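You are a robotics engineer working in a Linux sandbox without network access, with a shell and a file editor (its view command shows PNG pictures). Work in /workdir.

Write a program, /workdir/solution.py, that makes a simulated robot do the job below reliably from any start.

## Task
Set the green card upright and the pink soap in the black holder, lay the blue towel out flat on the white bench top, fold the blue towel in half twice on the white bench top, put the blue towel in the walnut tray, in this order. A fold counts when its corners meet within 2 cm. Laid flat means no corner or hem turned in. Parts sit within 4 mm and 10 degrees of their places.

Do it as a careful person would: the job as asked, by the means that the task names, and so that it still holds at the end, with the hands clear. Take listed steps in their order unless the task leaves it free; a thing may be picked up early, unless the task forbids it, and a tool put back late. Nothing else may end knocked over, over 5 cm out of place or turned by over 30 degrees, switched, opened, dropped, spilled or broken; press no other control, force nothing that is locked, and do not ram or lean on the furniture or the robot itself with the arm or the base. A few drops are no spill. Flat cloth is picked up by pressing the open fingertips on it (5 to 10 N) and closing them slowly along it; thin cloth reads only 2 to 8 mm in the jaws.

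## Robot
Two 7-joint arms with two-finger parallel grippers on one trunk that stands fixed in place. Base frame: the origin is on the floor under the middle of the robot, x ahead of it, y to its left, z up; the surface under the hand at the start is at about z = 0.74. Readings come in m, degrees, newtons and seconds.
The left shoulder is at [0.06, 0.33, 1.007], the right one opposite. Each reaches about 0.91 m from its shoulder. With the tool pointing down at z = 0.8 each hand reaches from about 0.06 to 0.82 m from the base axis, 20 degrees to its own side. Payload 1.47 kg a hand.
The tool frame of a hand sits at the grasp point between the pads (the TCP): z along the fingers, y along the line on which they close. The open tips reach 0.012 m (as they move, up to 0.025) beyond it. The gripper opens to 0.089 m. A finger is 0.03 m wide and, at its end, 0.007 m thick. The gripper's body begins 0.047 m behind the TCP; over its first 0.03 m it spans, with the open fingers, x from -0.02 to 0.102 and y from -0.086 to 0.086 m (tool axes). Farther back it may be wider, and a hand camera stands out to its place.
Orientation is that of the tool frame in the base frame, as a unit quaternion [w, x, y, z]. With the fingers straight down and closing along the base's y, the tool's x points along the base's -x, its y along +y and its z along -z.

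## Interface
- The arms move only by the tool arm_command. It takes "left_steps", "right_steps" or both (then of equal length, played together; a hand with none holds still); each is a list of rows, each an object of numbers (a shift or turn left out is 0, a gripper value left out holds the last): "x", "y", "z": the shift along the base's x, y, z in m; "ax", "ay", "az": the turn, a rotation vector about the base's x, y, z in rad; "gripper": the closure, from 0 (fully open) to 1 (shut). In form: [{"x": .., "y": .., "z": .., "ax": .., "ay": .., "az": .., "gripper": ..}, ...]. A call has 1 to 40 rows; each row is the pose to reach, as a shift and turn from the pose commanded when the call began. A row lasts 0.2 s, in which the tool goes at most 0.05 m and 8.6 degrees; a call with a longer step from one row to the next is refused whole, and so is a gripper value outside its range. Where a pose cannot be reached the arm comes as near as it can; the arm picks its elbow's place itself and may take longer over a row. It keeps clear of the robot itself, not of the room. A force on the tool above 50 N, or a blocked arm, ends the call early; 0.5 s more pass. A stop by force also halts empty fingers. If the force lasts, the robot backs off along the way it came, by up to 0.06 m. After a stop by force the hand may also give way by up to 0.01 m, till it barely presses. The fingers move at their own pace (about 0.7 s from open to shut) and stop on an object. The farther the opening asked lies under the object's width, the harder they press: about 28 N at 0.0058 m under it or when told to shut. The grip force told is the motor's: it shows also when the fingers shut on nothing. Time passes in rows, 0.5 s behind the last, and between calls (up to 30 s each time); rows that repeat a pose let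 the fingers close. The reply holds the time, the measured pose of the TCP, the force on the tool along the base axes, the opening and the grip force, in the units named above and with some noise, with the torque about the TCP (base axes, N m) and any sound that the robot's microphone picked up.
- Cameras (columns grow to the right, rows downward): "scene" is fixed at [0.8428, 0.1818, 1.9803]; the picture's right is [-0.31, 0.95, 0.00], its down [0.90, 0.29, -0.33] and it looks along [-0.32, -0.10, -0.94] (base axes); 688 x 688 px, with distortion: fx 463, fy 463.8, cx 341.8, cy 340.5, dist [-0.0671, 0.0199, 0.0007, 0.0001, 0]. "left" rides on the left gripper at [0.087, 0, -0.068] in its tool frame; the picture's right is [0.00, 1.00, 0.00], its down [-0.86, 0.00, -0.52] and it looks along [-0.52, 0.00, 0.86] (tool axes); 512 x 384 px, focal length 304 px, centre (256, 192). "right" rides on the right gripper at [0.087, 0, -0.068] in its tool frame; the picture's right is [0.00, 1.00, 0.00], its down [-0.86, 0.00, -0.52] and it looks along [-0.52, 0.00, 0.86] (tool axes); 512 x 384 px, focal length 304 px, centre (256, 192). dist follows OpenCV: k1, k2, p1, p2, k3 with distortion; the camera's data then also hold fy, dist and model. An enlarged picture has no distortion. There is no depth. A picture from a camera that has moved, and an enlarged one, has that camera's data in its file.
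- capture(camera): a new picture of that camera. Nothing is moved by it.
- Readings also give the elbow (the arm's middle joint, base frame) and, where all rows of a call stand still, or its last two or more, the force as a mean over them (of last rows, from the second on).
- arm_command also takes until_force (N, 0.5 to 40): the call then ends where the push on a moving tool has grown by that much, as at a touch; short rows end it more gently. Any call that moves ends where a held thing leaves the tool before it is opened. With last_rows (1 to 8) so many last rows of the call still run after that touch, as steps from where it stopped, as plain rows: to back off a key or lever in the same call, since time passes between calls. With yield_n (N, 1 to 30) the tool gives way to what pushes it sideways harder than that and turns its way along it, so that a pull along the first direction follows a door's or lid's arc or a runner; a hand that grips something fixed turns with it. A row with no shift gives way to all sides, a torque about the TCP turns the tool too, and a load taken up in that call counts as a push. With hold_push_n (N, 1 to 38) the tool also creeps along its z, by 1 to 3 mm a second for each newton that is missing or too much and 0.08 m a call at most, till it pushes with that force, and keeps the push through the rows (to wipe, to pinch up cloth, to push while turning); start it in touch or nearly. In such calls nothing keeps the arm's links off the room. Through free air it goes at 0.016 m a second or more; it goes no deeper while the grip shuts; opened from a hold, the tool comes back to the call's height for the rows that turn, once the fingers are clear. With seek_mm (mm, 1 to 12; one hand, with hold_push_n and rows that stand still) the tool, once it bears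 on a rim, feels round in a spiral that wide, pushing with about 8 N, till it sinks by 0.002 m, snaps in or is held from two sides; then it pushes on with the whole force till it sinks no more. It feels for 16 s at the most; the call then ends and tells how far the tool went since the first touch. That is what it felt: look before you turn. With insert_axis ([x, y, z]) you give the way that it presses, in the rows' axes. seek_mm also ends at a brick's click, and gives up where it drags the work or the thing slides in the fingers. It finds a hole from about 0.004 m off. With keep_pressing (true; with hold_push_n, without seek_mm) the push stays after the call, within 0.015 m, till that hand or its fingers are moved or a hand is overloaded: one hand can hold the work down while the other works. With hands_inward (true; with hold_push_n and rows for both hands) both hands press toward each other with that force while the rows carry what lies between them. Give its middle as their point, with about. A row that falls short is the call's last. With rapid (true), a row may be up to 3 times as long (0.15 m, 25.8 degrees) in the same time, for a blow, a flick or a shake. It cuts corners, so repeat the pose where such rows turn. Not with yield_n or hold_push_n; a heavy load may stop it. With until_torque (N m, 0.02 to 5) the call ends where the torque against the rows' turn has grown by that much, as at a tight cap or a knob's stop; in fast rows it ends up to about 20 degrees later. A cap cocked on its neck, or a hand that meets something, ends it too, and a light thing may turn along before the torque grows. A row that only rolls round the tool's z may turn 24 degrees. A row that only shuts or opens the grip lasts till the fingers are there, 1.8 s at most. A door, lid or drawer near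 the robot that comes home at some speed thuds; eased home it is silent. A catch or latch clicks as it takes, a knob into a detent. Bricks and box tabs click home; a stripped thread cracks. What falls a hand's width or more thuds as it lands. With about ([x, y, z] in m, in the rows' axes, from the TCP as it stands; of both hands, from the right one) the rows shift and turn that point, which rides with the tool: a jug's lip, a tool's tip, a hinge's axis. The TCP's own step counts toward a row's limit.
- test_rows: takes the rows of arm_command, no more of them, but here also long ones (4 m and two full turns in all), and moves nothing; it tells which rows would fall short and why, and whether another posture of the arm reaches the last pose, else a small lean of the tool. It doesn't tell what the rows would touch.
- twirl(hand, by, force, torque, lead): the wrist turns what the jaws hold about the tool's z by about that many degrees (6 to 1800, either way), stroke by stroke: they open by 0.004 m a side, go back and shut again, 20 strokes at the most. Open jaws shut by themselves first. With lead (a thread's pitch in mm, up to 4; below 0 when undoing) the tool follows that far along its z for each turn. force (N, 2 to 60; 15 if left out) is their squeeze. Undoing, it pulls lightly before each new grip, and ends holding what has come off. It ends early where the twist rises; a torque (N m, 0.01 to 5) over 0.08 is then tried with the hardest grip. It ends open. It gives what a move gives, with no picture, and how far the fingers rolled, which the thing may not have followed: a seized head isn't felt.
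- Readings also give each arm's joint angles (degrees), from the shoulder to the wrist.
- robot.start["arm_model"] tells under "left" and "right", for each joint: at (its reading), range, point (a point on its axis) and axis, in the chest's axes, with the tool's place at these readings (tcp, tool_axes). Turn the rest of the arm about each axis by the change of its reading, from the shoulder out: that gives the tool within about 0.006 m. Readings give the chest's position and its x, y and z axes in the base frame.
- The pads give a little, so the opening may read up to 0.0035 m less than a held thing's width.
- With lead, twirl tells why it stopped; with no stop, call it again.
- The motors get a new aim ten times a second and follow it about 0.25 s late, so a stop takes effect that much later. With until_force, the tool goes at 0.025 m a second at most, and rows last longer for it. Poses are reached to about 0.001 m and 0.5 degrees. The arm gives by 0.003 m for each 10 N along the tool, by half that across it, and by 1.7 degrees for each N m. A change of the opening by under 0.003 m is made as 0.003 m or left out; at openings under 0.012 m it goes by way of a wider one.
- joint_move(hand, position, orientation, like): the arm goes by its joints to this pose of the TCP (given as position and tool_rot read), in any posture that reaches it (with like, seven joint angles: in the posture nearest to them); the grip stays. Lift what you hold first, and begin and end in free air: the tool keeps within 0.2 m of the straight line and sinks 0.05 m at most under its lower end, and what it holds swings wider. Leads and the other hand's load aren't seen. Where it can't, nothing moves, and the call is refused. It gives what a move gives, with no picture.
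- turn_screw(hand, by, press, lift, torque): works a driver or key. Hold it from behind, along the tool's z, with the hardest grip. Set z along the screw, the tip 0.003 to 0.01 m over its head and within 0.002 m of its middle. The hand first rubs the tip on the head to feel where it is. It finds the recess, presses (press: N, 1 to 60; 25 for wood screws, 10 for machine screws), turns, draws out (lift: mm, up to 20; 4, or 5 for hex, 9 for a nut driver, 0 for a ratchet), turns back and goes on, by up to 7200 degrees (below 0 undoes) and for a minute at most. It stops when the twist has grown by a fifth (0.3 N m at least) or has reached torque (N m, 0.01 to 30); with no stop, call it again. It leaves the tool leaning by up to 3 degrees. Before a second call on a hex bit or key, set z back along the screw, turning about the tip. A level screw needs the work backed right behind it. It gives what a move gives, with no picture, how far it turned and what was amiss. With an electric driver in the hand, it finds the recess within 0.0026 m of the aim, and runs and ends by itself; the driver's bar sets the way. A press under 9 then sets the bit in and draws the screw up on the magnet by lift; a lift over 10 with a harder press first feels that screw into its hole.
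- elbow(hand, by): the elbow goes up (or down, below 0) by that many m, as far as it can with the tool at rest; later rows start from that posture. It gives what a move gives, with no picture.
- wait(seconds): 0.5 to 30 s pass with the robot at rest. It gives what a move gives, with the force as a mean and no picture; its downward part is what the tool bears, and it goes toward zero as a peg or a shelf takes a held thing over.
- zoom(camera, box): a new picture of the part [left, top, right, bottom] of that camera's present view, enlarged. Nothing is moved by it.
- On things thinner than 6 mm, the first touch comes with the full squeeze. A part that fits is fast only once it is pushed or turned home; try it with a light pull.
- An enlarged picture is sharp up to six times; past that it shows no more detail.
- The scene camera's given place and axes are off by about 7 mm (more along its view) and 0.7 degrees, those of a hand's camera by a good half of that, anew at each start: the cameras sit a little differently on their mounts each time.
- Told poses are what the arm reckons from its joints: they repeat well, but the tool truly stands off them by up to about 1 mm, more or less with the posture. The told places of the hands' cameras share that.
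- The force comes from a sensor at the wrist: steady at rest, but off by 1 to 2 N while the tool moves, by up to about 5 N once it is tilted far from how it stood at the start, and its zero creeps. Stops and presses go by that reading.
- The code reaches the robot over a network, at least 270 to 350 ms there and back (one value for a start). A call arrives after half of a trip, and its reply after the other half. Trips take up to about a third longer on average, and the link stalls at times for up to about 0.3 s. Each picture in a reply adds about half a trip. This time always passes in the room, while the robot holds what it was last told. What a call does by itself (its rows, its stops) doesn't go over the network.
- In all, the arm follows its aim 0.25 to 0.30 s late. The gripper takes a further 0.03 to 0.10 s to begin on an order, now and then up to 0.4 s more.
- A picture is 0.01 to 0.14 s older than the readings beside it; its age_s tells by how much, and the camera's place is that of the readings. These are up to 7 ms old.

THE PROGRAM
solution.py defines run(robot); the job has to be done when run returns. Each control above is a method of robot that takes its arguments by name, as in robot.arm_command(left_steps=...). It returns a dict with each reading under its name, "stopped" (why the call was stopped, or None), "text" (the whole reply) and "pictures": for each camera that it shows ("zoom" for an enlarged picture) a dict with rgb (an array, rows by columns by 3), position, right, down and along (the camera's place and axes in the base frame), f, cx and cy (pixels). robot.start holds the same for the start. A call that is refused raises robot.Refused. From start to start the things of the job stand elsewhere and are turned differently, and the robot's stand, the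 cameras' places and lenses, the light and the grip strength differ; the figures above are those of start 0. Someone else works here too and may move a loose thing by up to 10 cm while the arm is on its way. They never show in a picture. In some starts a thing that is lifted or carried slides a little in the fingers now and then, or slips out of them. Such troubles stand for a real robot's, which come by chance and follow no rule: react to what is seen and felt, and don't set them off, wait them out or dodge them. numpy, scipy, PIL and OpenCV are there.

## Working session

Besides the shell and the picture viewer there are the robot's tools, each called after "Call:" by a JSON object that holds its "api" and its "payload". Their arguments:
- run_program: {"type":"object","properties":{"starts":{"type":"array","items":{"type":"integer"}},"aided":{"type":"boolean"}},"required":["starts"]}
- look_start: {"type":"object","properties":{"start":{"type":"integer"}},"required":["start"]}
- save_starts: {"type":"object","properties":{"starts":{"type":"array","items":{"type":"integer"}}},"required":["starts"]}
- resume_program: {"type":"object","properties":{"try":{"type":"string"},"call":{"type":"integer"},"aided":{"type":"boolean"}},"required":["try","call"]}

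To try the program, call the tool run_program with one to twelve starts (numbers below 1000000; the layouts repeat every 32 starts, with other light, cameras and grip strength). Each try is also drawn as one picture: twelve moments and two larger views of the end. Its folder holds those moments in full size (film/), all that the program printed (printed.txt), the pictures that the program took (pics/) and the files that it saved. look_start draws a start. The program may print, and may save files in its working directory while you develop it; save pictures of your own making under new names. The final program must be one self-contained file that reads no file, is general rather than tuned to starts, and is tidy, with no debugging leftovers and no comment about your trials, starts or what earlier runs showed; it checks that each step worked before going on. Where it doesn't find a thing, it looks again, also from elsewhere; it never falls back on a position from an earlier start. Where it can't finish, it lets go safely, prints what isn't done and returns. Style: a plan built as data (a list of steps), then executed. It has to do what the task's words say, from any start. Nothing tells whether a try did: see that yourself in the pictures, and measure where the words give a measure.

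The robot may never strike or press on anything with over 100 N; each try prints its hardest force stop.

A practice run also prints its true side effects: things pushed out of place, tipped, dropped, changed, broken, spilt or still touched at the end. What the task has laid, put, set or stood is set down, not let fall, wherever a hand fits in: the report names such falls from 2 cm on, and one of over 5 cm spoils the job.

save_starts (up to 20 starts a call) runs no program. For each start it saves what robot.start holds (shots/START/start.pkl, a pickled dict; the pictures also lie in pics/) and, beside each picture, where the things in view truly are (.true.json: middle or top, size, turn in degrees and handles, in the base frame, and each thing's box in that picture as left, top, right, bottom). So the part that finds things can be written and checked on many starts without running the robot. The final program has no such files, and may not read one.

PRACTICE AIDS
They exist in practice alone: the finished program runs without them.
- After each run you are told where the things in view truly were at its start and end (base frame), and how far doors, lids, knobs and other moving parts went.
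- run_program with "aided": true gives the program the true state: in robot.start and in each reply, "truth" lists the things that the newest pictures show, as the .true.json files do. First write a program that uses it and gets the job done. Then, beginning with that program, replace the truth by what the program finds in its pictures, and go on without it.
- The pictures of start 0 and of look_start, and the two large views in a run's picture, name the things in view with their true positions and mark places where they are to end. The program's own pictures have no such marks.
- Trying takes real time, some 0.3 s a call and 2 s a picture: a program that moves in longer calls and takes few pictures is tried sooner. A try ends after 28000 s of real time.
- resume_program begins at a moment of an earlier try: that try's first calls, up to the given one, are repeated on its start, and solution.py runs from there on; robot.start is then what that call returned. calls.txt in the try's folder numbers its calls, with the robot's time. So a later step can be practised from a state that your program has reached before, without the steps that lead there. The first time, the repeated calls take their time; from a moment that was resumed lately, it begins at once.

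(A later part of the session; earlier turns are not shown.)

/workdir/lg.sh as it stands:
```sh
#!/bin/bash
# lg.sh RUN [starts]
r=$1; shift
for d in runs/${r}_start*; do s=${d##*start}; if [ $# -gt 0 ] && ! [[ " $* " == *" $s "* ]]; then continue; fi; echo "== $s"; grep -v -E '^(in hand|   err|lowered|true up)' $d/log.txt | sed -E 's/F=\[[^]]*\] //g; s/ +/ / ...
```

Call:
{"api": "run_program", "payload": {"starts": [168,189,169,160,162,166,167,171,172,173,174,176], "aided": true}}

```text
start 168: the program ran to its end; ended at 1055 s after 450 calls; force stops 0; side effects: none; picture: runs/139_start168/film.png
truly, at the start (base frame, m): black holder middle [0.326, 0.091, 0.755], turned -164.0 degrees; green card middle [0.62, 0.163, 0.783], turned -112.0 degrees; pink soap middle [0.343, 0.241, 0.749], turned -42.0 degrees; blue towel middle [0.399, -0.127, 0.76], its own corners [[0.321, -0.125, 0.744], [0.418, -0.237, 0.743], [0.548, -0.019, 0.743], [0.27, -0.084, 0.75]], 33% lying open; white bench top top [0.579, -0.15, 0.74], turned -90.0 degrees; tray top [0.468, -0.366, 0.745], turned -74.0 degrees; walnut tray middle [0.468, -0.366, 0.752], turned -74.0 degrees
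truly, at the end (base frame, m): black holder middle [0.326, 0.091, 0.755], turned -164.0 degrees; green card middle [0.333, 0.06, 0.791], turned -164.0 degrees; pink soap middle [0.322, 0.108, 0.765], turned 16.0 degrees; blue towel middle [0.549, -0.086, 0.743], its own corners [[0.75, 0.077, 0.751], [0.784, -0.211, 0.748], [0.355, -0.255, 0.743], [0.308, 0.035, 0.743]], 100% lying open; white bench top top [0.579, -0.15, 0.74], turned -90.0 degrees; tray top [0.477, -0.399, 0.745], turned -74.0 degrees; walnut tray middle [0.477, -0.399, 0.752], turned -74.0 degrees

start 189: the program ran to its end; ended at 990 s after 396 calls; force stops 0; side effects: none; picture: runs/139_start189/film.png
truly, at the start (base frame, m): black holder middle [0.453, -0.002, 0.755], turned 137.0 degrees; green card middle [0.67, -0.126, 0.783], turned -56.0 degrees; pink soap middle [0.69, 0.018, 0.749], turned 166.0 degrees; blue towel middle [0.596, -0.31, 0.762], its own corners [[0.519, -0.314, 0.743], [0.633, -0.405, 0.743], [0.697, -0.177, 0.743], [0.48, -0.308, 0.79]], 27% lying open; white bench top top [0.729, -0.4, 0.74], turned -90.0 degrees; tray top [0.561, -0.777, 0.745], turned -85.0 degrees
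truly, at the end (base frame, m): black holder middle [0.453, -0.002, 0.755], turned 137.0 degrees; green card middle [0.43, -0.025, 0.791], turned -43.0 degrees; pink soap middle [0.466, 0.011, 0.765], turned 137.0 degrees; blue towel middle [0.7, -0.344, 0.743], its own corners [[0.575, -0.574, 0.75], [0.436, -0.312, 0.743], [0.834, -0.123, 0.745], [0.95, -0.387, 0.743]], 98% lying open; white bench top top [0.729, -0.4, 0.74], turned -90.0 degrees; tray top [0.561, -0.777, 0.745], turned -85.0 degrees
trouble: the left hand cannot rise

start 169: the program ran to its end; ended at 830 s after 348 calls; force stops 0; side effects: none; picture: runs/139_start169/film.png
truly, at the start (base frame, m): black holder middle [0.455, 0.616, 0.755], turned -88.0 degrees; green card middle [0.721, 0.648, 0.783], turned -125.0 degrees; pink soap middle [0.482, 0.729, 0.749], turned -147.0 degrees; blue towel middle [0.595, 0.305, 0.762], its own corners [[0.529, 0.284, 0.743], [0.642, 0.208, 0.743], [0.679, 0.441, 0.743], [0.498, 0.257, 0.777]], 27% lying open; white bench top top [0.679, 0.3, 0.74], turned -90.0 degrees; tray top [0.526, -0.005, 0.745], turned -98.0 degrees; walnut tray middle [0.526, -0.005, 0.752], turned -98.0 degrees; cream card middle [0.755, 0.624, 0.783], turned -125.0 degrees
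truly, at the end (base frame, m): black holder middle [0.455, 0.616, 0.755], turned -88.0 degrees; green card middle [0.486, 0.617, 0.791], turned -89.0 degrees; pink soap middle [0.436, 0.616, 0.765], turned -88.0 degrees; blue towel middle [0.523, -0.032, 0.759], its own corners [[0.64, 0.022, 0.77], [0.626, 0.014, 0.748], [0.628, 0.016, 0.753], [0.639, 0.034, 0.766]], 27% lying open; white bench top top [0.679, 0.3, 0.74], turned -90.0 degrees; tray top [0.522, -0.036, 0.745], turned -97.0 degrees

start 160: the program ran to its end; ended at 503 s after 232 calls; force stops 0; side effects: none; picture: runs/139_start160/film.png
truly, at the start (base frame, m): black holder middle [0.545, 0.366, 0.755], turned 51.0 degrees; green card middle [0.683, 0.277, 0.783], turned -99.0 degrees; pink soap middle [0.591, 0.164, 0.749], turned -106.0 degrees; blue towel middle [0.577, -0.051, 0.759], its own corners [[0.514, -0.07, 0.743], [0.627, -0.151, 0.743], [0.671, 0.107, 0.744], [0.453, -0.066, 0.753]], 33% lying open; white bench top top [0.729, -0.1, 0.74], turned -90.0 degrees; tray top [0.62, -0.424, 0.745], turned -72.0 degrees; walnut tray middle [0.62, -0.424, 0.752], turned -72.0 degrees
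truly, at the end (base frame, m): black holder middle [0.545, 0.366, 0.755], turned 52.0 degrees; green card middle [0.52, 0.387, 0.791], turned -128.0 degrees; pink soap middle [0.56, 0.354, 0.765], turned -128.0 degrees; blue towel middle [0.619, -0.419, 0.757], its own corners [[0.697, -0.32, 0.753], [0.698, -0.316, 0.759], [0.706, -0.328, 0.765], [0.693, -0.322, 0.748]], 26% lying open; white bench top top [0.729, -0.1, 0.74], turned -90.0 degrees; tray top [0.62, -0.424, 0.745], turned -72.0 degrees; walnut tray middle [0.62, -0.424, 0.752], turned -72.0 degrees

start 162: the program ran to its end; ended at 583 s after 264 calls; force stops 0; side effects: none; picture: runs/139_start162/film.png
truly, at the start (base frame, m): black holder middle [0.267, 0.375, 0.755], turned 178.0 degrees; green card middle [0.566, 0.242, 0.783], turned -87.0 degrees; pink soap middle [0.379, 0.397, 0.749], turned -124.0 degrees; blue towel middle [0.366, 0.051, 0.763], its own corners [[0.279, -0.007, 0.743], [0.441, -0.02, 0.743], [0.366, 0.184, 0.743], [0.297, -0.022, 0.766]], 27% lying open; white bench top top [0.529, 0.0, 0.74], turned -90.0 degrees; tray top [0.427, -0.377, 0.745], turned -92.0 degrees; cream card middle [0.608, 0.244, 0.783], turned -87.0 degrees; red card middle [0.65, 0.246, 0.783], turned -87.0 degrees; oak card rack middle [0.608, 0.244, 0.751], turned -87.0 degrees
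truly, at the end (base frame, m): black holder middle [0.267, 0.376, 0.755], turned 178.0 degrees; green card middle [0.265, 0.344, 0.791], turned -3.0 degrees; pink soap middle [0.268, 0.394, 0.765], turned -2.0 degrees; blue towel middle [0.423, -0.371, 0.759], its own corners [[0.533, -0.309, 0.748], [0.538, -0.324, 0.772], [0.54, -0.314, 0.761], [0.536, -0.315, 0.753]], 26% lying open; white bench top top [0.529, 0.0, 0.74], turned -90.0 degrees; tray top [0.427, -0.377, 0.745], turned -92.0 degrees; walnut tray middle [0.427, -0.377, 0.752], turned -92.0 degrees
trouble: the pink soap is not in the hand

start 166: the program ran to its end; ended at 481 s after 227 calls; force stops 0; side effects: none; picture: runs/139_start166/film.png
truly, at the start (base frame, m): black holder middle [0.438, 0.737, 0.755], turned -2.0 degrees; green card middle [0.573, 0.628, 0.783], turned -68.0 degrees; pink soap middle [0.443, 0.549, 0.749], turned 114.0 degrees; blue towel middle [0.423, 0.304, 0.759], its own corners [[0.36, 0.277, 0.743], [0.473, 0.202, 0.743], [0.539, 0.447, 0.743], [0.292, 0.318, 0.764]], 32% lying open; white bench top top [0.629, 0.25, 0.74], turned -90.0 degrees; tray top [0.485, -0.129, 0.745], turned -101.0 degrees; cream card middle [0.612, 0.643, 0.783], turned -68.0 degrees; walnut tray middle [0.485, -0.129, 0.752], turned -101.0 degrees; oak card rack middle [0.612, 0.643, 0.751], turned -68.0 degrees; red card middle [0.65, 0.659, 0.783], turned -68.0 degrees
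truly, at the end (base frame, m): black holder middle [0.438, 0.737, 0.755], turned -2.0 degrees; green card middle [0.438, 0.769, 0.791], turned 178.0 degrees; pink soap middle [0.439, 0.72, 0.765], turned -2.0 degrees; blue towel middle [0.487, -0.125, 0.758], its own corners [[0.609, -0.098, 0.771], [0.598, -0.08, 0.748], [0.601, -0.081, 0.754], [0.615, -0.085, 0.758]], 26% lying open; white bench top top [0.629, 0.25, 0.74], turned -90.0 degrees; tray top [0.485, -0.129, 0.745], turned -101.0 degrees; cream card middle [0.614, 0.644, 0.783], turned -68.0 degrees; oak card rack middle [0.614, 0.644, 0.751], turned -67.0 degrees

start 167: the program ran to its end; ended at 996 s after 402 calls; force stops 0; side effects: none; picture: runs/139_start167/film.png
truly, at the start (base frame, m): black holder middle [0.449, 0.642, 0.755], turned 11.0 degrees; green card middle [0.66, 0.514, 0.783], turned -78.0 degrees; pink soap middle [0.52, 0.536, 0.749], turned -6.0 degrees; blue towel middle [0.525, 0.279, 0.759], its own corners [[0.45, 0.236, 0.743], [0.598, 0.197, 0.743], [0.585, 0.445, 0.744], [0.405, 0.23, 0.757]], 31% lying open; white bench top top [0.629, 0.25, 0.74], turned -90.0 degrees; tray top [0.514, -0.017, 0.745], turned -96.0 degrees; walnut tray middle [0.514, -0.017, 0.752], turned -96.0 degrees
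truly, at the end (base frame, m): black holder middle [0.449, 0.642, 0.755], turned 11.0 degrees; green card middle [0.444, 0.674, 0.791], turned -169.0 degrees; pink soap middle [0.453, 0.625, 0.765], turned -168.0 degrees; blue towel middle [0.598, 0.287, 0.744], its own corners [[0.768, 0.1, 0.744], [0.826, 0.374, 0.743], [0.393, 0.46, 0.743], [0.384, 0.163, 0.747]], 89% lying open; white bench top top [0.629, 0.25, 0.74], turned -90.0 degrees; tray top [0.514, -0.017, 0.745], turned -96.0 degrees
trouble: stopped in row 6 (left hand): the arm was blocked (arm near the other arm); the commanded pose is now the measured one

start 171: the program ran to its end; ended at 1028 s after 442 calls; force stops 0; side effects: none; picture: runs/139_start171/film.png
truly, at the start (base frame, m): black holder middle [0.5, 0.303, 0.755], turned 132.0 degrees; green card middle [0.725, 0.162, 0.783], turned -106.0 degrees; pink soap middle [0.482, 0.054, 0.749], turned -93.0 degrees; blue towel middle [0.564, -0.174, 0.76], its own corners [[0.49, -0.197, 0.743], [0.616, -0.27, 0.743], [0.649, -0.025, 0.743], [0.434, -0.176, 0.749]], 30% lying open; white bench top top [0.729, -0.2, 0.74], turned -90.0 degrees; tray top [0.576, -0.474, 0.745], turned -88.0 degrees; walnut tray middle [0.576, -0.474, 0.752], turned -88.0 degrees
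truly, at the end (base frame, m): black holder middle [0.5, 0.303, 0.755], turned 132.0 degrees; green card middle [0.476, 0.281, 0.791], turned 132.0 degrees; pink soap middle [0.514, 0.315, 0.765], turned -48.0 degrees; blue towel middle [0.663, -0.063, 0.743], its own corners [[0.448, 0.09, 0.743], [0.437, -0.207, 0.743], [0.879, -0.214, 0.749], [0.893, 0.077, 0.747]], 100% lying open; white bench top top [0.729, -0.2, 0.74], turned -90.0 degrees; tray top [0.576, -0.474, 0.745], turned -88.0 degrees; walnut tray middle [0.576, -0.474, 0.752], turned -88.0 degrees

start 172: the program ran to its end; ended at 478 s after 226 calls; force stops 0; side effects: none; picture: runs/139_start172/film.png
truly, at the start (base frame, m): black holder middle [0.364, 0.272, 0.755], turned -94.0 degrees; green card middle [0.506, 0.123, 0.783], turned -92.0 degrees; pink soap middle [0.357, 0.103, 0.749], turned 146.0 degrees; blue towel middle [0.419, -0.049, 0.759], its own corners [[0.351, -0.05, 0.743], [0.442, -0.155, 0.743], [0.532, 0.068, 0.743], [0.29, -0.029, 0.758]], 31% lying open; white bench top top [0.579, -0.15, 0.74], turned -90.0 degrees; tray top [0.545, -0.408, 0.745], turned -76.0 degrees; cream card middle [0.548, 0.122, 0.783], turned -92.0 degrees; red card middle [0.59, 0.121, 0.783], turned -92.0 degrees; oak card rack middle [0.548, 0.122, 0.751], turned -92.0 degrees
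truly, at the end (base frame, m): black holder middle [0.364, 0.272, 0.755], turned -94.0 degrees; green card middle [0.396, 0.269, 0.791], turned -94.0 degrees; pink soap middle [0.347, 0.273, 0.765], turned -94.0 degrees; blue towel middle [0.553, -0.424, 0.758], its own corners [[0.636, -0.331, 0.749], [0.648, -0.343, 0.769], [0.648, -0.335, 0.763], [0.643, -0.335, 0.755]], 26% lying open; white bench top top [0.579, -0.15, 0.74], turned -90.0 degrees; tray top [0.553, -0.433, 0.745], turned -76.0 degrees; walnut tray middle [0.553, -0.433, 0.752], turned -76.0 degrees

start 173: the program ran to its end; ended at 567 s after 258 calls; force stops 0; side effects: none; picture: runs/139_start173/film.png
truly, at the start (base frame, m): black holder middle [0.468, 0.412, 0.755], turned 133.0 degrees; green card middle [0.614, 0.359, 0.783], turned -104.0 degrees; pink soap middle [0.627, 0.192, 0.749], turned 152.0 degrees; blue towel middle [0.508, -0.03, 0.76], its own corners [[0.432, -0.082, 0.743], [0.585, -0.103, 0.743], [0.542, 0.141, 0.744], [0.403, -0.098, 0.771]], 29% lying open; white bench top top [0.679, -0.05, 0.74], turned -90.0 degrees; tray top [0.645, -0.437, 0.745], turned -86.0 degrees
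truly, at the end (base frame, m): black holder middle [0.468, 0.412, 0.755], turned 133.0 degrees; green card middle [0.445, 0.39, 0.791], turned 133.0 degrees; pink soap middle [0.482, 0.424, 0.765], turned -47.0 degrees; blue towel middle [0.64, -0.447, 0.76], its own corners [[0.739, -0.375, 0.749], [0.743, -0.378, 0.769], [0.735, -0.37, 0.762], [0.74, -0.377, 0.755]], 24% lying open; white bench top top [0.679, -0.05, 0.74], turned -90.0 degrees; tray top [0.645, -0.437, 0.745], turned -86.0 degrees; walnut tray middle [0.645, -0.437, 0.752], turned -86.0 degrees

start 174: the program ran to its end; ended at 904 s after 427 calls; force stops 0; side effects: none; picture: runs/139_start174/film.png
truly, at the start (base frame, m): black holder middle [0.542, 0.203, 0.755], turned 38.0 degrees; green card middle [0.748, 0.292, 0.783], turned -116.0 degrees; pink soap middle [0.586, 0.382, 0.749], turned 62.0 degrees; blue towel middle [0.556, -0.096, 0.763], its own corners [[0.478, -0.089, 0.743], [0.571, -0.217, 0.749], [0.701, -0.108, 0.75], [0.455, -0.111, 0.748]], 25% lying open; white bench top top [0.729, -0.1, 0.74], turned -90.0 degrees; tray top [0.679, -0.332, 0.745], turned -103.0 degrees; walnut tray middle [0.679, -0.332, 0.752], turned -103.0 degrees
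truly, at the end (base frame, m): black holder middle [0.542, 0.203, 0.755], turned 38.0 degrees; green card middle [0.523, 0.228, 0.791], turned -142.0 degrees; pink soap middle [0.554, 0.189, 0.765], turned 38.0 degrees; blue towel middle [0.676, -0.363, 0.758], its own corners [[0.791, -0.317, 0.748], [0.793, -0.326, 0.766], [0.795, -0.319, 0.761], [0.795, -0.319, 0.755]], 26% lying open; white bench top top [0.729, -0.1, 0.74], turned -90.0 degrees; tray top [0.672, -0.366, 0.745], turned -103.0 degrees
trouble: the card does not come free of what it stands in
trouble: the card does not come free of what it stands in
trouble: the pink soap does not sit well in the hand
trouble: the pink soap does not sit well in the hand
trouble: the pink soap does not sit well in the hand
trouble: the pink soap is not in the hand
trouble: stopped in row 6 (left hand): the held thing left the tool; the commanded pose is now the measured one
trouble: stopped in row 6 (left hand): the held thing left the tool; the commanded pose is now the measured one
trouble: stopped in row 4 (left hand): the held thing left the tool; the commanded pose is now the measured one
trouble: stopped in row 6 (left hand): the held thing left the tool; the commanded pose is now the measured one
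trouble: the pink soap is not in the hand

start 176: the program ran to its end; ended at 706 s after 323 calls; force stops 0; side effects: none; picture: runs/139_start176/film.png
truly, at the start (base frame, m): black holder middle [0.589, 0.398, 0.755], turned -166.0 degrees; green card middle [0.752, 0.273, 0.783], turned -102.0 degrees; pink soap middle [0.624, 0.203, 0.749], turned -42.0 degrees; blue towel middle [0.626, -0.068, 0.76], its own corners [[0.557, -0.059, 0.743], [0.639, -0.168, 0.743], [0.766, 0.034, 0.743], [0.505, -0.025, 0.762]], 30% lying open; white bench top top [0.729, -0.1, 0.74], turned -90.0 degrees; tray top [0.63, -0.352, 0.745], turned -77.0 degrees; walnut tray middle [0.63, -0.352, 0.752], turned -77.0 degrees
truly, at the end (base frame, m): black holder middle [0.589, 0.398, 0.755], turned -166.0 degrees; green card middle [0.597, 0.366, 0.791], turned -166.0 degrees; pink soap middle [0.585, 0.414, 0.765], turned 14.0 degrees; blue towel middle [0.63, -0.358, 0.759], its own corners [[0.717, -0.262, 0.762], [0.715, -0.266, 0.755], [0.712, -0.267, 0.748], [0.718, -0.275, 0.773]], 25% lying open; white bench top top [0.729, -0.1, 0.74], turned -90.0 degrees; tray top [0.63, -0.352, 0.745], turned -77.0 degrees
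trouble: the card does not come free of what it stands in
```

```bash
cd /workdir; cat lg2.sh; W=170 ./lg2.sh 139 168 189
```

```text
#!/bin/bash
F='survey|close|pinched|again|HELD|raised|TRAIL|plain|tray gap|flat site|in hand|TEXT|load |seated'
W=${W:-175} ./lg.sh "$@" | grep -v -E "$F" | sed -E 's/np.float64//g; s/stopped in row [0-9]+ //; s/\((left|right) hand\): the force on the tool changed by as mu[ch]* *//; s/ rt[0-9]+//; s/ l: p=.*//' | uniq
== 168
[0] CK 0 STEP 0 get ready
[21] CK 13 STEP 1 set the green card upright in the 
[87] CK 47 STEP 2 set the pink soap in the black hol
[124] CK 68 STEP 3 lay the blue towel out flat
[148] look 80 area 0.33 open 0.33 | 0.3 #2 d4 | 2.8 #3 d5 | 4.9 #1 d43 | 5.0 #0 d40
[176] look 90 area 0.51 open 0.51
 second 99 []
[186] look 93 area 0.40 open 0.4 | 4.3 #0 d3
 second 13.7 [13.7 15.2]
[207.3] stretched 0.490
 wide right right {'left': ((0.2), [0.54, -0.09], 170), 'right': ((0.8), [0.54, -0.08], 170)}
[223] look 106 area 0.59 open 0.6 | 0.5 #3 d8 | 1.4 #0 d3
 second 1.5 [3.1 1.5]
[246.3] stretched 0.262
[263] look 122 area 0.99 open 0.98 | 0.0 #1 d5 | 0.0 #2 d6 | 0.8 #0 d8 | 1.3 #3 d11
 flat? [ -4. -8. -7. 7. 7. -14.] 0.985 1.043
 TRUE open 0.98 top 0.756
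FAILED lay the blue towel out flat
[263] CK 122 STEP 3 lay the blue towel out flat
[263] look 123 area 0.99 open 0.98 | 0.0 #1 d5 | 0.0 #2 d6 | 0.7 #0 d8 | 2.1 #3 d11
 pair 37.2 0.43
 pair 144.5 0.43
 pair 23.8 0.29
 pair 53.1 0.53
 pair 86.2 0.44
 pair 19.6 0.51
 pair 96.9 0.28
 pair 61.7 0.44
[296] look 133 area 0.40 open 0.41 | 0.3 #0 d4
 second 7.2 [7.3 7.2]
[324.7] stretched 0.470
 wide left right {'left': ((0.2), [0.54, -0.09], 170), 'right': ((0.6), [0.51, -0.07], -50)}
[344] look 149 area 0.44 open 0.52 | 5.0 #2 d25
 second 99 []
[355] look 152 area 0.38 open 0.55 | 0.2 #2 d43
 second 5.4 [6.9 5.4]
[383.1] stretched 0.488
 wide right left {'left': ((0.2), [0.54, -0.09], 170), 'right': ((0.8), [0.54, -0.08], 170)}
[400] look 169 area 0.40 open 0.43 | 0.2 #3 d5
 second 2.6 [4.4 2.6]
[420.7] stretched 0.202
 turned right
[441] look 186 area 0.96 open 0.94 | 0.0 #1 d3 | 0.0 #0 d4 | 0.4 #2 d6 | 1.3 #3 d7
 flat? [ 6. -3. -21. 1. -17. 6.] 0.985 1.019
 TRUE open 0.94 top 0.774
FAILED lay the blue towel out flat
[441] CK 186 STEP 3 lay the blue towel out flat
[441] look 187 area 0.96 open 0.94 | 0.0 #1 d3 | 0.0 #0 d4 | 0.4 #2 d6 | 1.1 #3 d7
 pair 40.5 0.43
 pair 1.8 0.3
 pair 25.4 0.51
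 pair 34.9 0.44
 pair 127.1 0.43
 pair 13.8 0.53
 pair 28.6 0.44
 pair 79.5 0.27
[467.6] stretched 0.260
[483] look 203 area 1.00 open 0.99 | 0.0 #1 d7 | 0.0 #2 d3 | 0.1 #3 d2 | 1.5 #0 d6
 flat? [ 2. 7. -11. -1. -0. 0.] 0.993 1.024
 TRUE open 0.99 top 0.752
[483] CK 203 STEP 4 fold the blue towel in half
[483] look 204 area 1.00 open 0.99 | 0.0 #1 d6 | 0.0 #2 d3 | 0.1 #3 d3 | 3.4 #0 d7
 align [-1.3 2.6]
 pull -0.15 -0.006
 layers 218 left est [[8, -7], [8, -7], [0, 0]] 10.9 | true [[-9, 2]] SPREAD 9.1 top err [1, 4]
 skew [-9. 5.1] [-12. 4.9] [0. 5.1]
[522] look 222 area 0.51 open 0.51 | 0.0 #3 d209 | 0.2 #1 d2 | 0.7 #1 d219
 sides [295.5 217.4 285.9 215.4] filled 1.044 yaw 4 [ 0.53 -0.11]
[522] TRUE top-base L,R [[-9, 2], [2, 4]] z [10, 4, 13, 20] open 0.51
 layers 223 scene est [[-1, 0], [-1, 0], [0, 2]] 1.9 | true [[2, 4]] SPREAD 4.5 top err [-2, -3]
 layers 224 scene est [[10, -1], [9, 1], [7, 1]] 9.7 | true [[-9, 2]] SPREAD 9.1 top err [-1, -4]
[522] look 225 area 0.51 open 0.51 | 0.0 #3 d209 | 0.1 #1 d2 | 0.2 #1 d219 | 5.8 #0 d1
FAILED fold the blue towel in half
[522] look 226 area 0.51 open 0.51 | 0.1 #3 d209 | 0.2 #1 d2 | 0.4 #1 d219 | 5.8 #0 d3
 flat? [ 5. -220. -1. -220. -161. -159.] 0.985 1.044
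[522] TRUE top-base L,R [[-9, 2], [2, 4]] z [10, 4, 13, 20] open 0.51
[522] CK 226 STEP 3 lay the blue towel out flat
[522] look 227 area 0.50 open 0.51 | 0.0 #3 d209 | 0.0 #1 d2 | 0.9 #1 d219 | 5.8 #0 d1
 layers 228 scene est [[9, -1], [8, 1], [5, 3]] 9.0 | true [[-9, 2]] SPREAD 9.1 top err [-1, -3]
[557] look 239 area 0.32 open 0.33 | 0.0 #2 d3 | 1.9 #1 d143
 second 6.5 [43.5 10.5 6.5 6.9]
[577.4] stretched 0.296
 wide left right {'left': ((0.4), [0.5, -0.1], 40), 'right': ((2.0), [0.6, -0.1], -20)}
[593] look 252 area 0.40 open 0.61 | 6.0 #3 d7
 second 99 []
[604] look 255 area 0.13 open 0.28 | 4.7 #0 d3 | 5.2 #3 d7
 second 12.1 [12.1 12.2]
[631.0] stretched 0.272
[651] look 274 area 0.65 open 0.7 | 0.0 #0 d3 | 0.0 #1 d2 | 4.9 #1 d56
[651] look 275 area 0.66 open 0.7 | 0.0 #0 d3 | 0.1 #1 d2 | 5.0 #1 d56
[651] look 276 area 0.66 open 0.7 | 0.0 #0 d3 | 0.1 #1 d1 | 5.2 #1 d56
 flat? [ -61. -50. 24. -186. -36. -199.] 0.985 1.101
[651] TRUE top-base L,R [[271, -149], [-402, 16]] z [6, 3, 9, 3] open 0.7
FAILED lay the blue towel out flat
[651] CK 276 STEP 3 lay the blue towel out flat
[651] look 277 area 0.66 open 0.7 | 0.0 #0 d3 | 0.2 #1 d2 | 5.1 #1 d56
[651] look 278 area 0.66 open 0.7 | 0.0 #0 d3 | 0.0 #1 d2
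[651] look 279 area 0.66 open 0.7 | 0.0 #0 d3 | 0.1 #1 d2 | 4.9 #1 d56
 pair 5.6 0.23
[677.8] stretched 0.260
[694] look 296 area 1.02 open 1.0 | 0.0 #0 d4 | 0.0 #2 d0 | 0.2 #3 d2 | 5.6 #1 d5
 flat? [ 0. 2. -4. -0. -1. 1.] 0.992 1.039
 TRUE open 1.0 top 0.747
[694] CK 296 STEP 4 fold the blue towel in half
[694] look 297 area 1.02 open 1.0 | 0.0 #0 d4 | 0.0 #2 d0 | 0.1 #1 d2 | 0.2 #3 d2
 align [0.3 0.3]
 pull -0.13 0.021
 layers 311 left est [[1, -2], [-1, 0], [-1, 0]] 1.9 | true [[3, 0]] SPREAD 3.0 top err [0, 0]
 skew [0. 0.] [ 1.2 -1.5] [1.7 0. ]
[738] look 316 area 0.51 open 0.51 | 0.0 #1 d220 | 0.0 #0 d1 | 0.2 #0 d221 | 1.7 #2 d2
 sides [294.8 219. 290.9 220.8] filled 1.032 yaw 8 [ 0.538 -0.092]
[738] TRUE top-base L,R [[3, 0], [4, 4]] z [3, 5, 11, 15] open 0.51
 layers 317 scene est [[1, -1], [1, -1], [2, 1]] 2.0 | true [[4, 4]] SPREAD 5.0 top err [-4, -5]
 layers 318 scene est [[1, -1], [0, 1], [-5, 4]] 7.7 | true [[3, 0]] SPREAD 3.0 top err [0, -5]
[738] look 319 area 0.51 open 0.51 | 0.0 #1 d220 | 0.0 #0 d1 | 0.4 #0 d221 | 1.6 #2 d3
[738] look 320 area 0.51 open 0.51 | 0.0 #1 d220 | 0.0 #0 d1 | 0.5 #0 d221 | 1.5 #2 d2
[738] look 321 area 0.51 open 0.51 | 0.0 #1 d220 | 0.0 #0 d1 | 0.4 #0 d221 | 1.5 #2 d2
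 second fold [((7.2), {'right': (0.022,), 'left': (0, -20)}, {'right': 180, 'left': 180})]
 OVER rel [[2, 0], [5, -66], [7, -66]] z [5, 11, 57, 68] hands [[-16, -63], [-181, -69]] seen [2.0, 1.0] base [622.0, 73.0] [0.0091, 0.0065]
 layers 335 right est [[3, 21], [2, 23], [2, 23]] 22.7 | true [[2, 0], [9, 7], [10, -18]] SPREAD 24.3 top err [-7, 3]
 overhang 5.5 [ 0.8 -15.2] [4. 7.5]
[782] look 338 area 0.27 open 0.28 | 0.0 #0 d134 | 2.4 #0 d257 | 4.8 #1 d220 | 5.0 #3 d3
 layers 340 right est [[4, 18], [3, 20], [1, 21]] 20.9 | true [[2, 0], [9, 7], [10, -17]] SPREAD 24.3 top err [-6, 4]
[792] look 342 area 0.28 open 0.28 | 0.1 #0 d137 | 2.7 #0 d259 | 4.4 #1 d221 | 5.2 #3 d6
[792] look 343 area 0.27 open 0.28 | 0.1 #0 d135 | 2.9 #0 d257 | 4.4 #1 d220 | 5.0 #3 d4
 carrier [((19.8943670642087), 'left', 180), ((16.280032017414715), 'right', 180)]
[819] look 354 area 0.27 open 0.27 | 0.1 #1 d253 | 0.1 #0 d134 | 5.0 #3 d2 | 5.1 #1 d215
 layers 356 right est [[1, 21], [1, 21], [-1, 22]] 21.9 | true [[2, 0], [12, 5], [14, -19]] SPREAD 24.0 top err [-4, 2]
[830] look 358 area 0.27 open 0.27 | 0.0 #0 d138 | 0.1 #1 d254 | 4.8 #3 d5
[830] look 359 area 0.27 open 0.27 | 0.1 #0 d134 | 0.1 #1 d253 | 5.0 #3 d3 | 5.2 #1 d216
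 layers 361 right est [[0, 17], [-1, 19], [-3, 19]] 19.7 | true [[2, 0], [12, 5], [14, -19]] SPREAD 24.0 top err [-4, 5]
 layers 366 right est [[-4, 18], [-4, 18], [-6, 19]] 19.6 | true [[3, 0], [16, -11], [12, 8]] SPREAD 19.2 top err [2, -19]
[850] look 370 area 0.27 open 0.27 | 0.0 #1 d255 | 0.1 #0 d137 | 5.4 #1 d214 | 5.4 #3 d3
 sides [136.8 217.6 151.7 222.7] filled 1.094 yaw -0 [ 0.542 -0.101]
[850] TRUE layers [[0, 0], [3, 0], [15, -12], [12, 7]] z [3, 9, 20, 20] # [1, 2, 0, 3] SPREAD 19.2 open 0.27 top 0.774
[850] look 371 area 0.27 open 0.27 | 0.1 #0 d140 | 0.1 #1 d257 | 4.3 #1 d214 | 5.3 #3 d5
 sides [136.8 219.5 150.3 224.7] filled 1.107 yaw -0 [ 0.543 -0.104]
[850] TRUE layers [[0, 0], [3, 0], [15, -12], [12, 7]] z [3, 9, 20, 20] # [1, 2, 0, 3] SPREAD 19.2 open 0.27 top 0.774
[850] look 372 area 0.27 open 0.27 | 0.0 #0 d141 | 0.1 #1 d257 | 5.3 #1 d215 | 5.4 #3 d7
 flat? [-156. -217. -142. -210. -260. -260.] 0.985 1.107
[850] TRUE layers [[0, 0], [3, 0], [15, -12], [12, 7]] z [3, 9, 20, 20] # [1, 2, 0, 3] SPREAD 19.2 open 0.27 top 0.774
[850] CK 372 STEP 3 lay the blue towel out flat
[850] look 373 area 0.27 open 0.27 | 0.0 #0 d138 | 3.4 #1 d255 | 5.4 #3 d5 | 5.5 #1 d215
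 layers 374 scene est [[-3, 20], [-4, 21], [-4, 21]] 21.7 | true [[3, 0], [15, -12], [12, 7]] SPREAD 19.2 top err [3, -26]
[885] look 386 area 0.24 open 0.26 | 0.0 #1 d147 | 2.9 #1 d3 | 4.2 #2 d3
 second 6.2 [182.8 6.2 18.8 201.4 29.1 221. ]
[909.5] stretched 0.250
[928] look 404 area 0.35 open 0.38 | 0.1 #2 d2
[928] look 405 area 0.36 open 0.38 | 0.3 #2 d2 | 4.3 #1 d119
[928] look 406 area 0.36 open 0.38 | 0.1 #2 d2 | 4.5 #1 d119
 flat? [ -47. -204. -28. -359. -212. -265.] 0.985 1.26
[928] TRUE top-base L,R [[-21, 3], [5, 165]] z [43, 8, 3, 24] open 0.38
FAILED lay the blue towel out flat
[928] CK 406 STEP 3 lay the blue towel out flat
[928] look 407 area 0.36 open 0.38 | 0.1 #2 d2 | 4.5 #1 d119
[928] look 408 area 0.36 open 0.38 | 0.0 #2 d2 | 4.5 #1 d119
[928] look 409 area 0.36 open 0.38 | 0.1 #2 d2
[962] look 418 area 0.50 open 0.49 | 0.0 #0 d1 | 5.5 #3 d8
 second 5.1 [6.6 5.1]
[993.8] stretched 0.499
 wide left right {'left': ((0.2), [0.53, -0.09], 170), 'right': ((0.9), [0.56, -0.09], -130)}
[1010] look 433 area 0.53 open 0.61 | 0.0 #3 d3 | 0.0 #1 d2
 second 0.5 [0.5 2.1]
[1031.7] stretched 0.233
 turned left
[1053] look 450 area 1.00 open 1.0 | 0.0 #0 d5 | 0.1 #1 d3 | 0.3 #2 d2 | 0.4 #3 d5
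 flat? [-4. -3. -4. 9. 9. -9.] 0.985 1.04
 TRUE open 1.0 top 0.754
[1053] CK 450 STEP 4 fold the blue towel in half
STOPPED
== 189
[0] CK 0 STEP 0 get ready
[23] CK 13 STEP 1 set the green card upright in the 
[88] CK 46 STEP 2 set the pink soap in the black hol
[138] CK 72 STEP 3 lay the blue towel out flat
[144] look 75 area 0.27 open 0.27 | 0.9 #2 d2 | 6.0 #1 d42
[170] look 86 area 0.53 open 0.54 | 0.4 #3 d3 | 2.4 #1 d2 | 3.0 #0 d37
 second 10.0 [ 10.4 278.6 10. 12.5 20.1 53.5]
[191.9] stretched 0.356
 wide left right {'left': ((1.8), [0.6, -0.45], 20), 'right': ((9.9), [0.64, -0.34], -120)}
[212] look 101 area 0.89 open 0.89 | 0.1 #1 d2 | 0.3 #0 d3 | 3.8 #2 d36 | 4.4 #3 d45
 pair 180.0 0.29
 pair 113.4 0.29
[236] look 110 area 0.48 open 0.49 | 0.0 #2 d4 | 0.4 #3 d93
 second 4.9 [ 4.9 6.8 13.3 16.5]
[256.9] stretched 0.351
 wide left right {'left': ((1.9), [0.6, -0.45], 20), 'right': ((9.8), [0.64, -0.34], -120)}
[276] look 125 area 0.91 open 0.91 | 0.1 #2 d5 | 0.1 #3 d3 | 3.7 #1 d44 | 4.9 #0 d37
 pair 196.2 0.29
 pair 130.9 0.29
[300] look 134 area 0.33 open 0.34 | 1.6 #0 d57 | 5.4 #3 d99 | 5.6 #0 d51
 second 10.5 [11. 10.5]
[322.7] stretched 0.437
 wide left right {'left': ((2.2), [0.58, -0.48], 10), 'right': ((12.5), [0.69, -0.37], -60)}
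[341] look 149 area 0.54 open 0.55 | 0.0 #3 d3 | 0.1 #1 d4
 second 3.5 [6.2 3.5]
[367.3] stretched 0.200
 turned left
[385] look 165 area 0.71 open 0.71 | 0.0 #2 d7 | 4.1 #0 d55
 flat? [-109. -36. -92. -56. -121. -62.] 0.985 1.253
 TRUE open 0.71 top 0.793
FAILED lay the blue towel out flat
[385] CK 165 STEP 3 lay the blue towel out flat
[385] look 166 area 0.71 open 0.71 | 0.1 #2 d6 | 3.6 #0 d55
[416] look 175 area 0.40 open 0.41 | 0.2 #0 d6
 second 6.8 [6.8 7.3]
[444.0] stretched 0.500
 wide left right {'left': ((0.5), [0.59, -0.38], 30), 'right': ((5.6), [0.54, -0.34], 180)}
[458] look 188 area 0.55 open 0.58 | 0.2 #3 d7 | 0.5 #1 d8
 second 1.5 [3.8 1.5]
[480.9] stretched 0.263
TROUBLE the left hand cannot rise
[500] look 204 area 1.01 open 1.0 | 0.0 #0 d7 | 0.0 #2 d6 | 0.0 #1 d7 | 0.1 #3 d7
 flat? [ -1. 2. -11. 1. -9. 4.] 1.0 1.027
 TRUE open 1.0 top 0.751
[500] CK 204 STEP 4 fold the blue towel in half
[500] look 205 area 1.01 open 1.0 | 0.0 #1 d7 | 0.0 #0 d7 | 0.1 #2 d6 | 0.1 #3 d7
 align [-0.4 8.1]
 pull -0.19 0.023
 layers 219 left est [[1, -3], [0, -1], [-1, 0]] 3.7 | true [[-3, 2]] SPREAD 3.2 top err [-1, 1]
 skew [0. 2.1] [-1.9 1.9] [0. 2.1]
[537] look 223 area 0.51 open 0.51 | 0.0 #3 d3 | 0.1 #3 d223 | 0.1 #1 d220 | 0.1 #2 d3
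 sides [295.9 218. 289.9 220. ] filled 1.030 yaw 16 [ 0.56 -0.352]
[537] TRUE top-base L,R [[-3, 2], [4, 2]] z [5, 5, 12, 10] open 0.51
 layers 224 scene est [[-1, 0], [1, 1], [1, 1]] 2.0 | true [[4, 2]] SPREAD 4.2 top err [-3, 2]
 layers 225 scene est [[2, -1], [1, 0], [-1, 1]] 3.8 | true [[-3, 2]] SPREAD 3.2 top err [-2, 1]
[537] look 226 area 0.51 open 0.51 | 0.1 #3 d222 | 0.1 #3 d3 | 0.1 #1 d220 | 0.1 #2 d3
[537] look 227 area 0.51 open 0.51 | 0.0 #3 d223 | 0.0 #3 d2 | 0.1 #1 d220 | 0.1 #2 d3
 second fold [((26.2), {'right': (0.045,)}, {'right': 180})]
 OVER rel [[-3, 1], [-12, -60], [-10, -64]] z [5, 10, 61, 79] hands [[-51, -57], [-151, 518]] seen [-8.0, 4.0] base [628.0, -176.0] [0.0085, 0.0396]
 layers 238 right est [[5, 54], [3, 55], [-7, 65]] 65.5 | true [[-3, 1], [-8, 4], [-9, -19]] SPREAD 23.8 top err [4, -38]
 overhang 4.4 [ 3. -60.9] [7.6 4.3]
[568] look 240 area 0.27 open 0.28 | 0.0 #1 d126 | 0.0 #1 d217 | 3.1 #2 d4 | 3.3 #1 d185
 layers 242 right est [[10, 53], [9, 55], [-6, 66]] 65.8 | true [[-3, 1], [-8, 5], [-10, -19]] SPREAD 23.8 top err [2, -39]
 layers 247 right est [[7, 48], [5, 50], [-9, 61]] 61.6 | true [[-3, 2], [-8, 5], [-9, -17]] SPREAD 21.8 top err [5, -35]
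 layers 252 right est [[7, 45], [7, 45], [-12, 58]] 59.6 | true [[-3, 2], [-9, 7], [-10, -12]] SPREAD 19.6 top err [6, -35]
 layers 257 right est [[7, 39], [6, 40], [-13, 56]] 57.5 | true [[-3, 1], [-13, 10], [-12, -10]] SPREAD 19.3 top err [8, -34]
 layers 262 right est [[8, 28], [7, 30], [-12, 46]] 47.3 | true [[-3, 1], [-13, 10], [-10, -9]] SPREAD 19.2 top err [5, -24]
[618] look 266 area 0.26 open 0.27 | 0.0 #2 d214 | 0.5 #1 d132 | 4.8 #1 d183 | 5.3 #1 d250
 sides [146.3 210.4 151.4 212.1] filled 1.084 yaw 30 [ 0.536 -0.257]
[618] TRUE layers [[0, 0], [-3, 2], [-10, 12], [-11, -7]] z [3, 8, 24, 34] # [0, 3, 2, 1] SPREAD 19.2 open 0.27 top 0.794
[618] look 267 area 0.27 open 0.27 | 0.0 #2 d215 | 0.3 #1 d133 | 4.7 #1 d184 | 5.2 #1 d251
 sides [148.1 211.3 153.2 212.3] filled 1.080 yaw 30 [ 0.536 -0.258]
[618] TRUE layers [[0, 0], [-3, 1], [-11, 12], [-11, -7]] z [3, 8, 24, 34] # [0, 3, 2, 1] SPREAD 19.2 open 0.27 top 0.794
[618] look 268 area 0.27 open 0.27 | 0.1 #2 d215 | 0.3 #1 d134 | 4.6 #1 d185 | 5.5 #1 d252
 flat? [-146. -223. -140. -224. -265. -265.] 0.985 1.086
[618] TRUE layers [[0, 0], [-3, 1], [-11, 12], [-11, -7]] z [3, 8, 24, 34] # [0, 3, 2, 1] SPREAD 19.2 open 0.27 top 0.794
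[618] CK 268 STEP 3 lay the blue towel out flat
[618] look 269 area 0.26 open 0.27 | 0.0 #2 d214 | 0.2 #1 d133 | 4.8 #1 d184 | 5.0 #1 d251
 layers 270 scene est [[7, 37], [-1, 48], [-3, 49]] 49.5 | true [[-3, 1], [-11, 12], [-11, -7]] SPREAD 19.2 top err [2, -27]
[650] look 280 area 0.27 open 0.31 | 1.3 #0 d140 | 3.3 #0 d4
 second 32.7 [352.6 49.6 32.7 156.9]
[660] look 283 area 0.29 open 0.33 | 0.1 #3 d175 | 3.5 #0 d4
 second 19.0 [344.2 39.3 19. 259.1]
[671] look 286 area 0.23 open 0.27 | 0.0 #0 d128 | 1.8 #0 d4
 second 18.6 [343.9 18.6 18.7 238.3]
[682] look 289 area 0.23 open 0.25 | 0.5 #3 d153
 second 30.3 [119.3 30.3]
[696] look 293 area 0.36 open 0.38 | 0.2 #3 d4
 second 5.0 [5. 7.1]
[718.3] stretched 0.453
 wide left right {'left': ((0.3), [0.6, -0.36], 30), 'right': ((5.0), [0.54, -0.31], 180)}
[736] look 308 area 0.54 open 0.57 | 0.0 #0 d3 | 0.1 #2 d4 | 5.0 #1 d2
 second 1.2 [3.4 1.2]
[761.2] stretched 0.228
 turned left
[784] look 326 area 0.60 open 0.61 | 0.0 #2 d4 | 0.0 #1 d3
 flat? [-146. -4. -38. -82. -121. -64.] 0.985 1.058
[784] TRUE top-base L,R [[264, 192], [430, -64]] z [3, 3, 8, 39] open 0.61
FAILED lay the blue towel out flat
[784] CK 326 STEP 3 lay the blue towel out flat
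[784] look 327 area 0.60 open 0.61 | 0.0 #2 d4 | 0.0 #1 d3
 pair 613.9 0.43
 pair 209.7 0.43
[813] look 336 area 0.46 open 0.47 | 5.1 #3 d3
 second 99 []
[823] look 339 area 0.38 open 0.39 | 1.3 #0 d14 | 3.5 #3 d3 | 4.0 #2 d2
 second 13.6 [ 18. 233.4 15.9 14.3 13.6 57.8]
[851.4] stretched 0.365
 wide left right {'left': ((0.8), [0.6, -0.42], 20), 'right': ((8.9), [0.62, -0.34], -150)}
[868] look 353 area 0.39 open 0.4 | 0.4 #0 d3 | 3.3 #3 d3
[896] look 363 area 0.55 open 0.57 | 0.3 #2 d4
 second 7.2 [7.2 7.7]
[920.5] stretched 0.499
 wide left right {'left': ((0.3), [0.6, -0.38], 30), 'right': ((5.4), [0.54, -0.33], 180)}
[936] look 377 area 0.56 open 0.59 | 0.0 #1 d3 | 0.2 #3 d4 | 5.4 #0 d17
 second 1.0 [3.1 1. ]
[960.6] stretched 0.257
[988] look 396 area 0.99 open 0.98 | 0.0 #1 d2 | 0.0 #0 d3 | 0.1 #3 d6 | 0.1 #2 d3
 flat? [ 4. -17. -4. 3. -7. -4.] 0.985 1.033
 TRUE open 0.98 top 0.76
FAILED lay the blue towel out flat
[988] CK 396 STEP 3 lay the blue towel out flat
STOPPED
```

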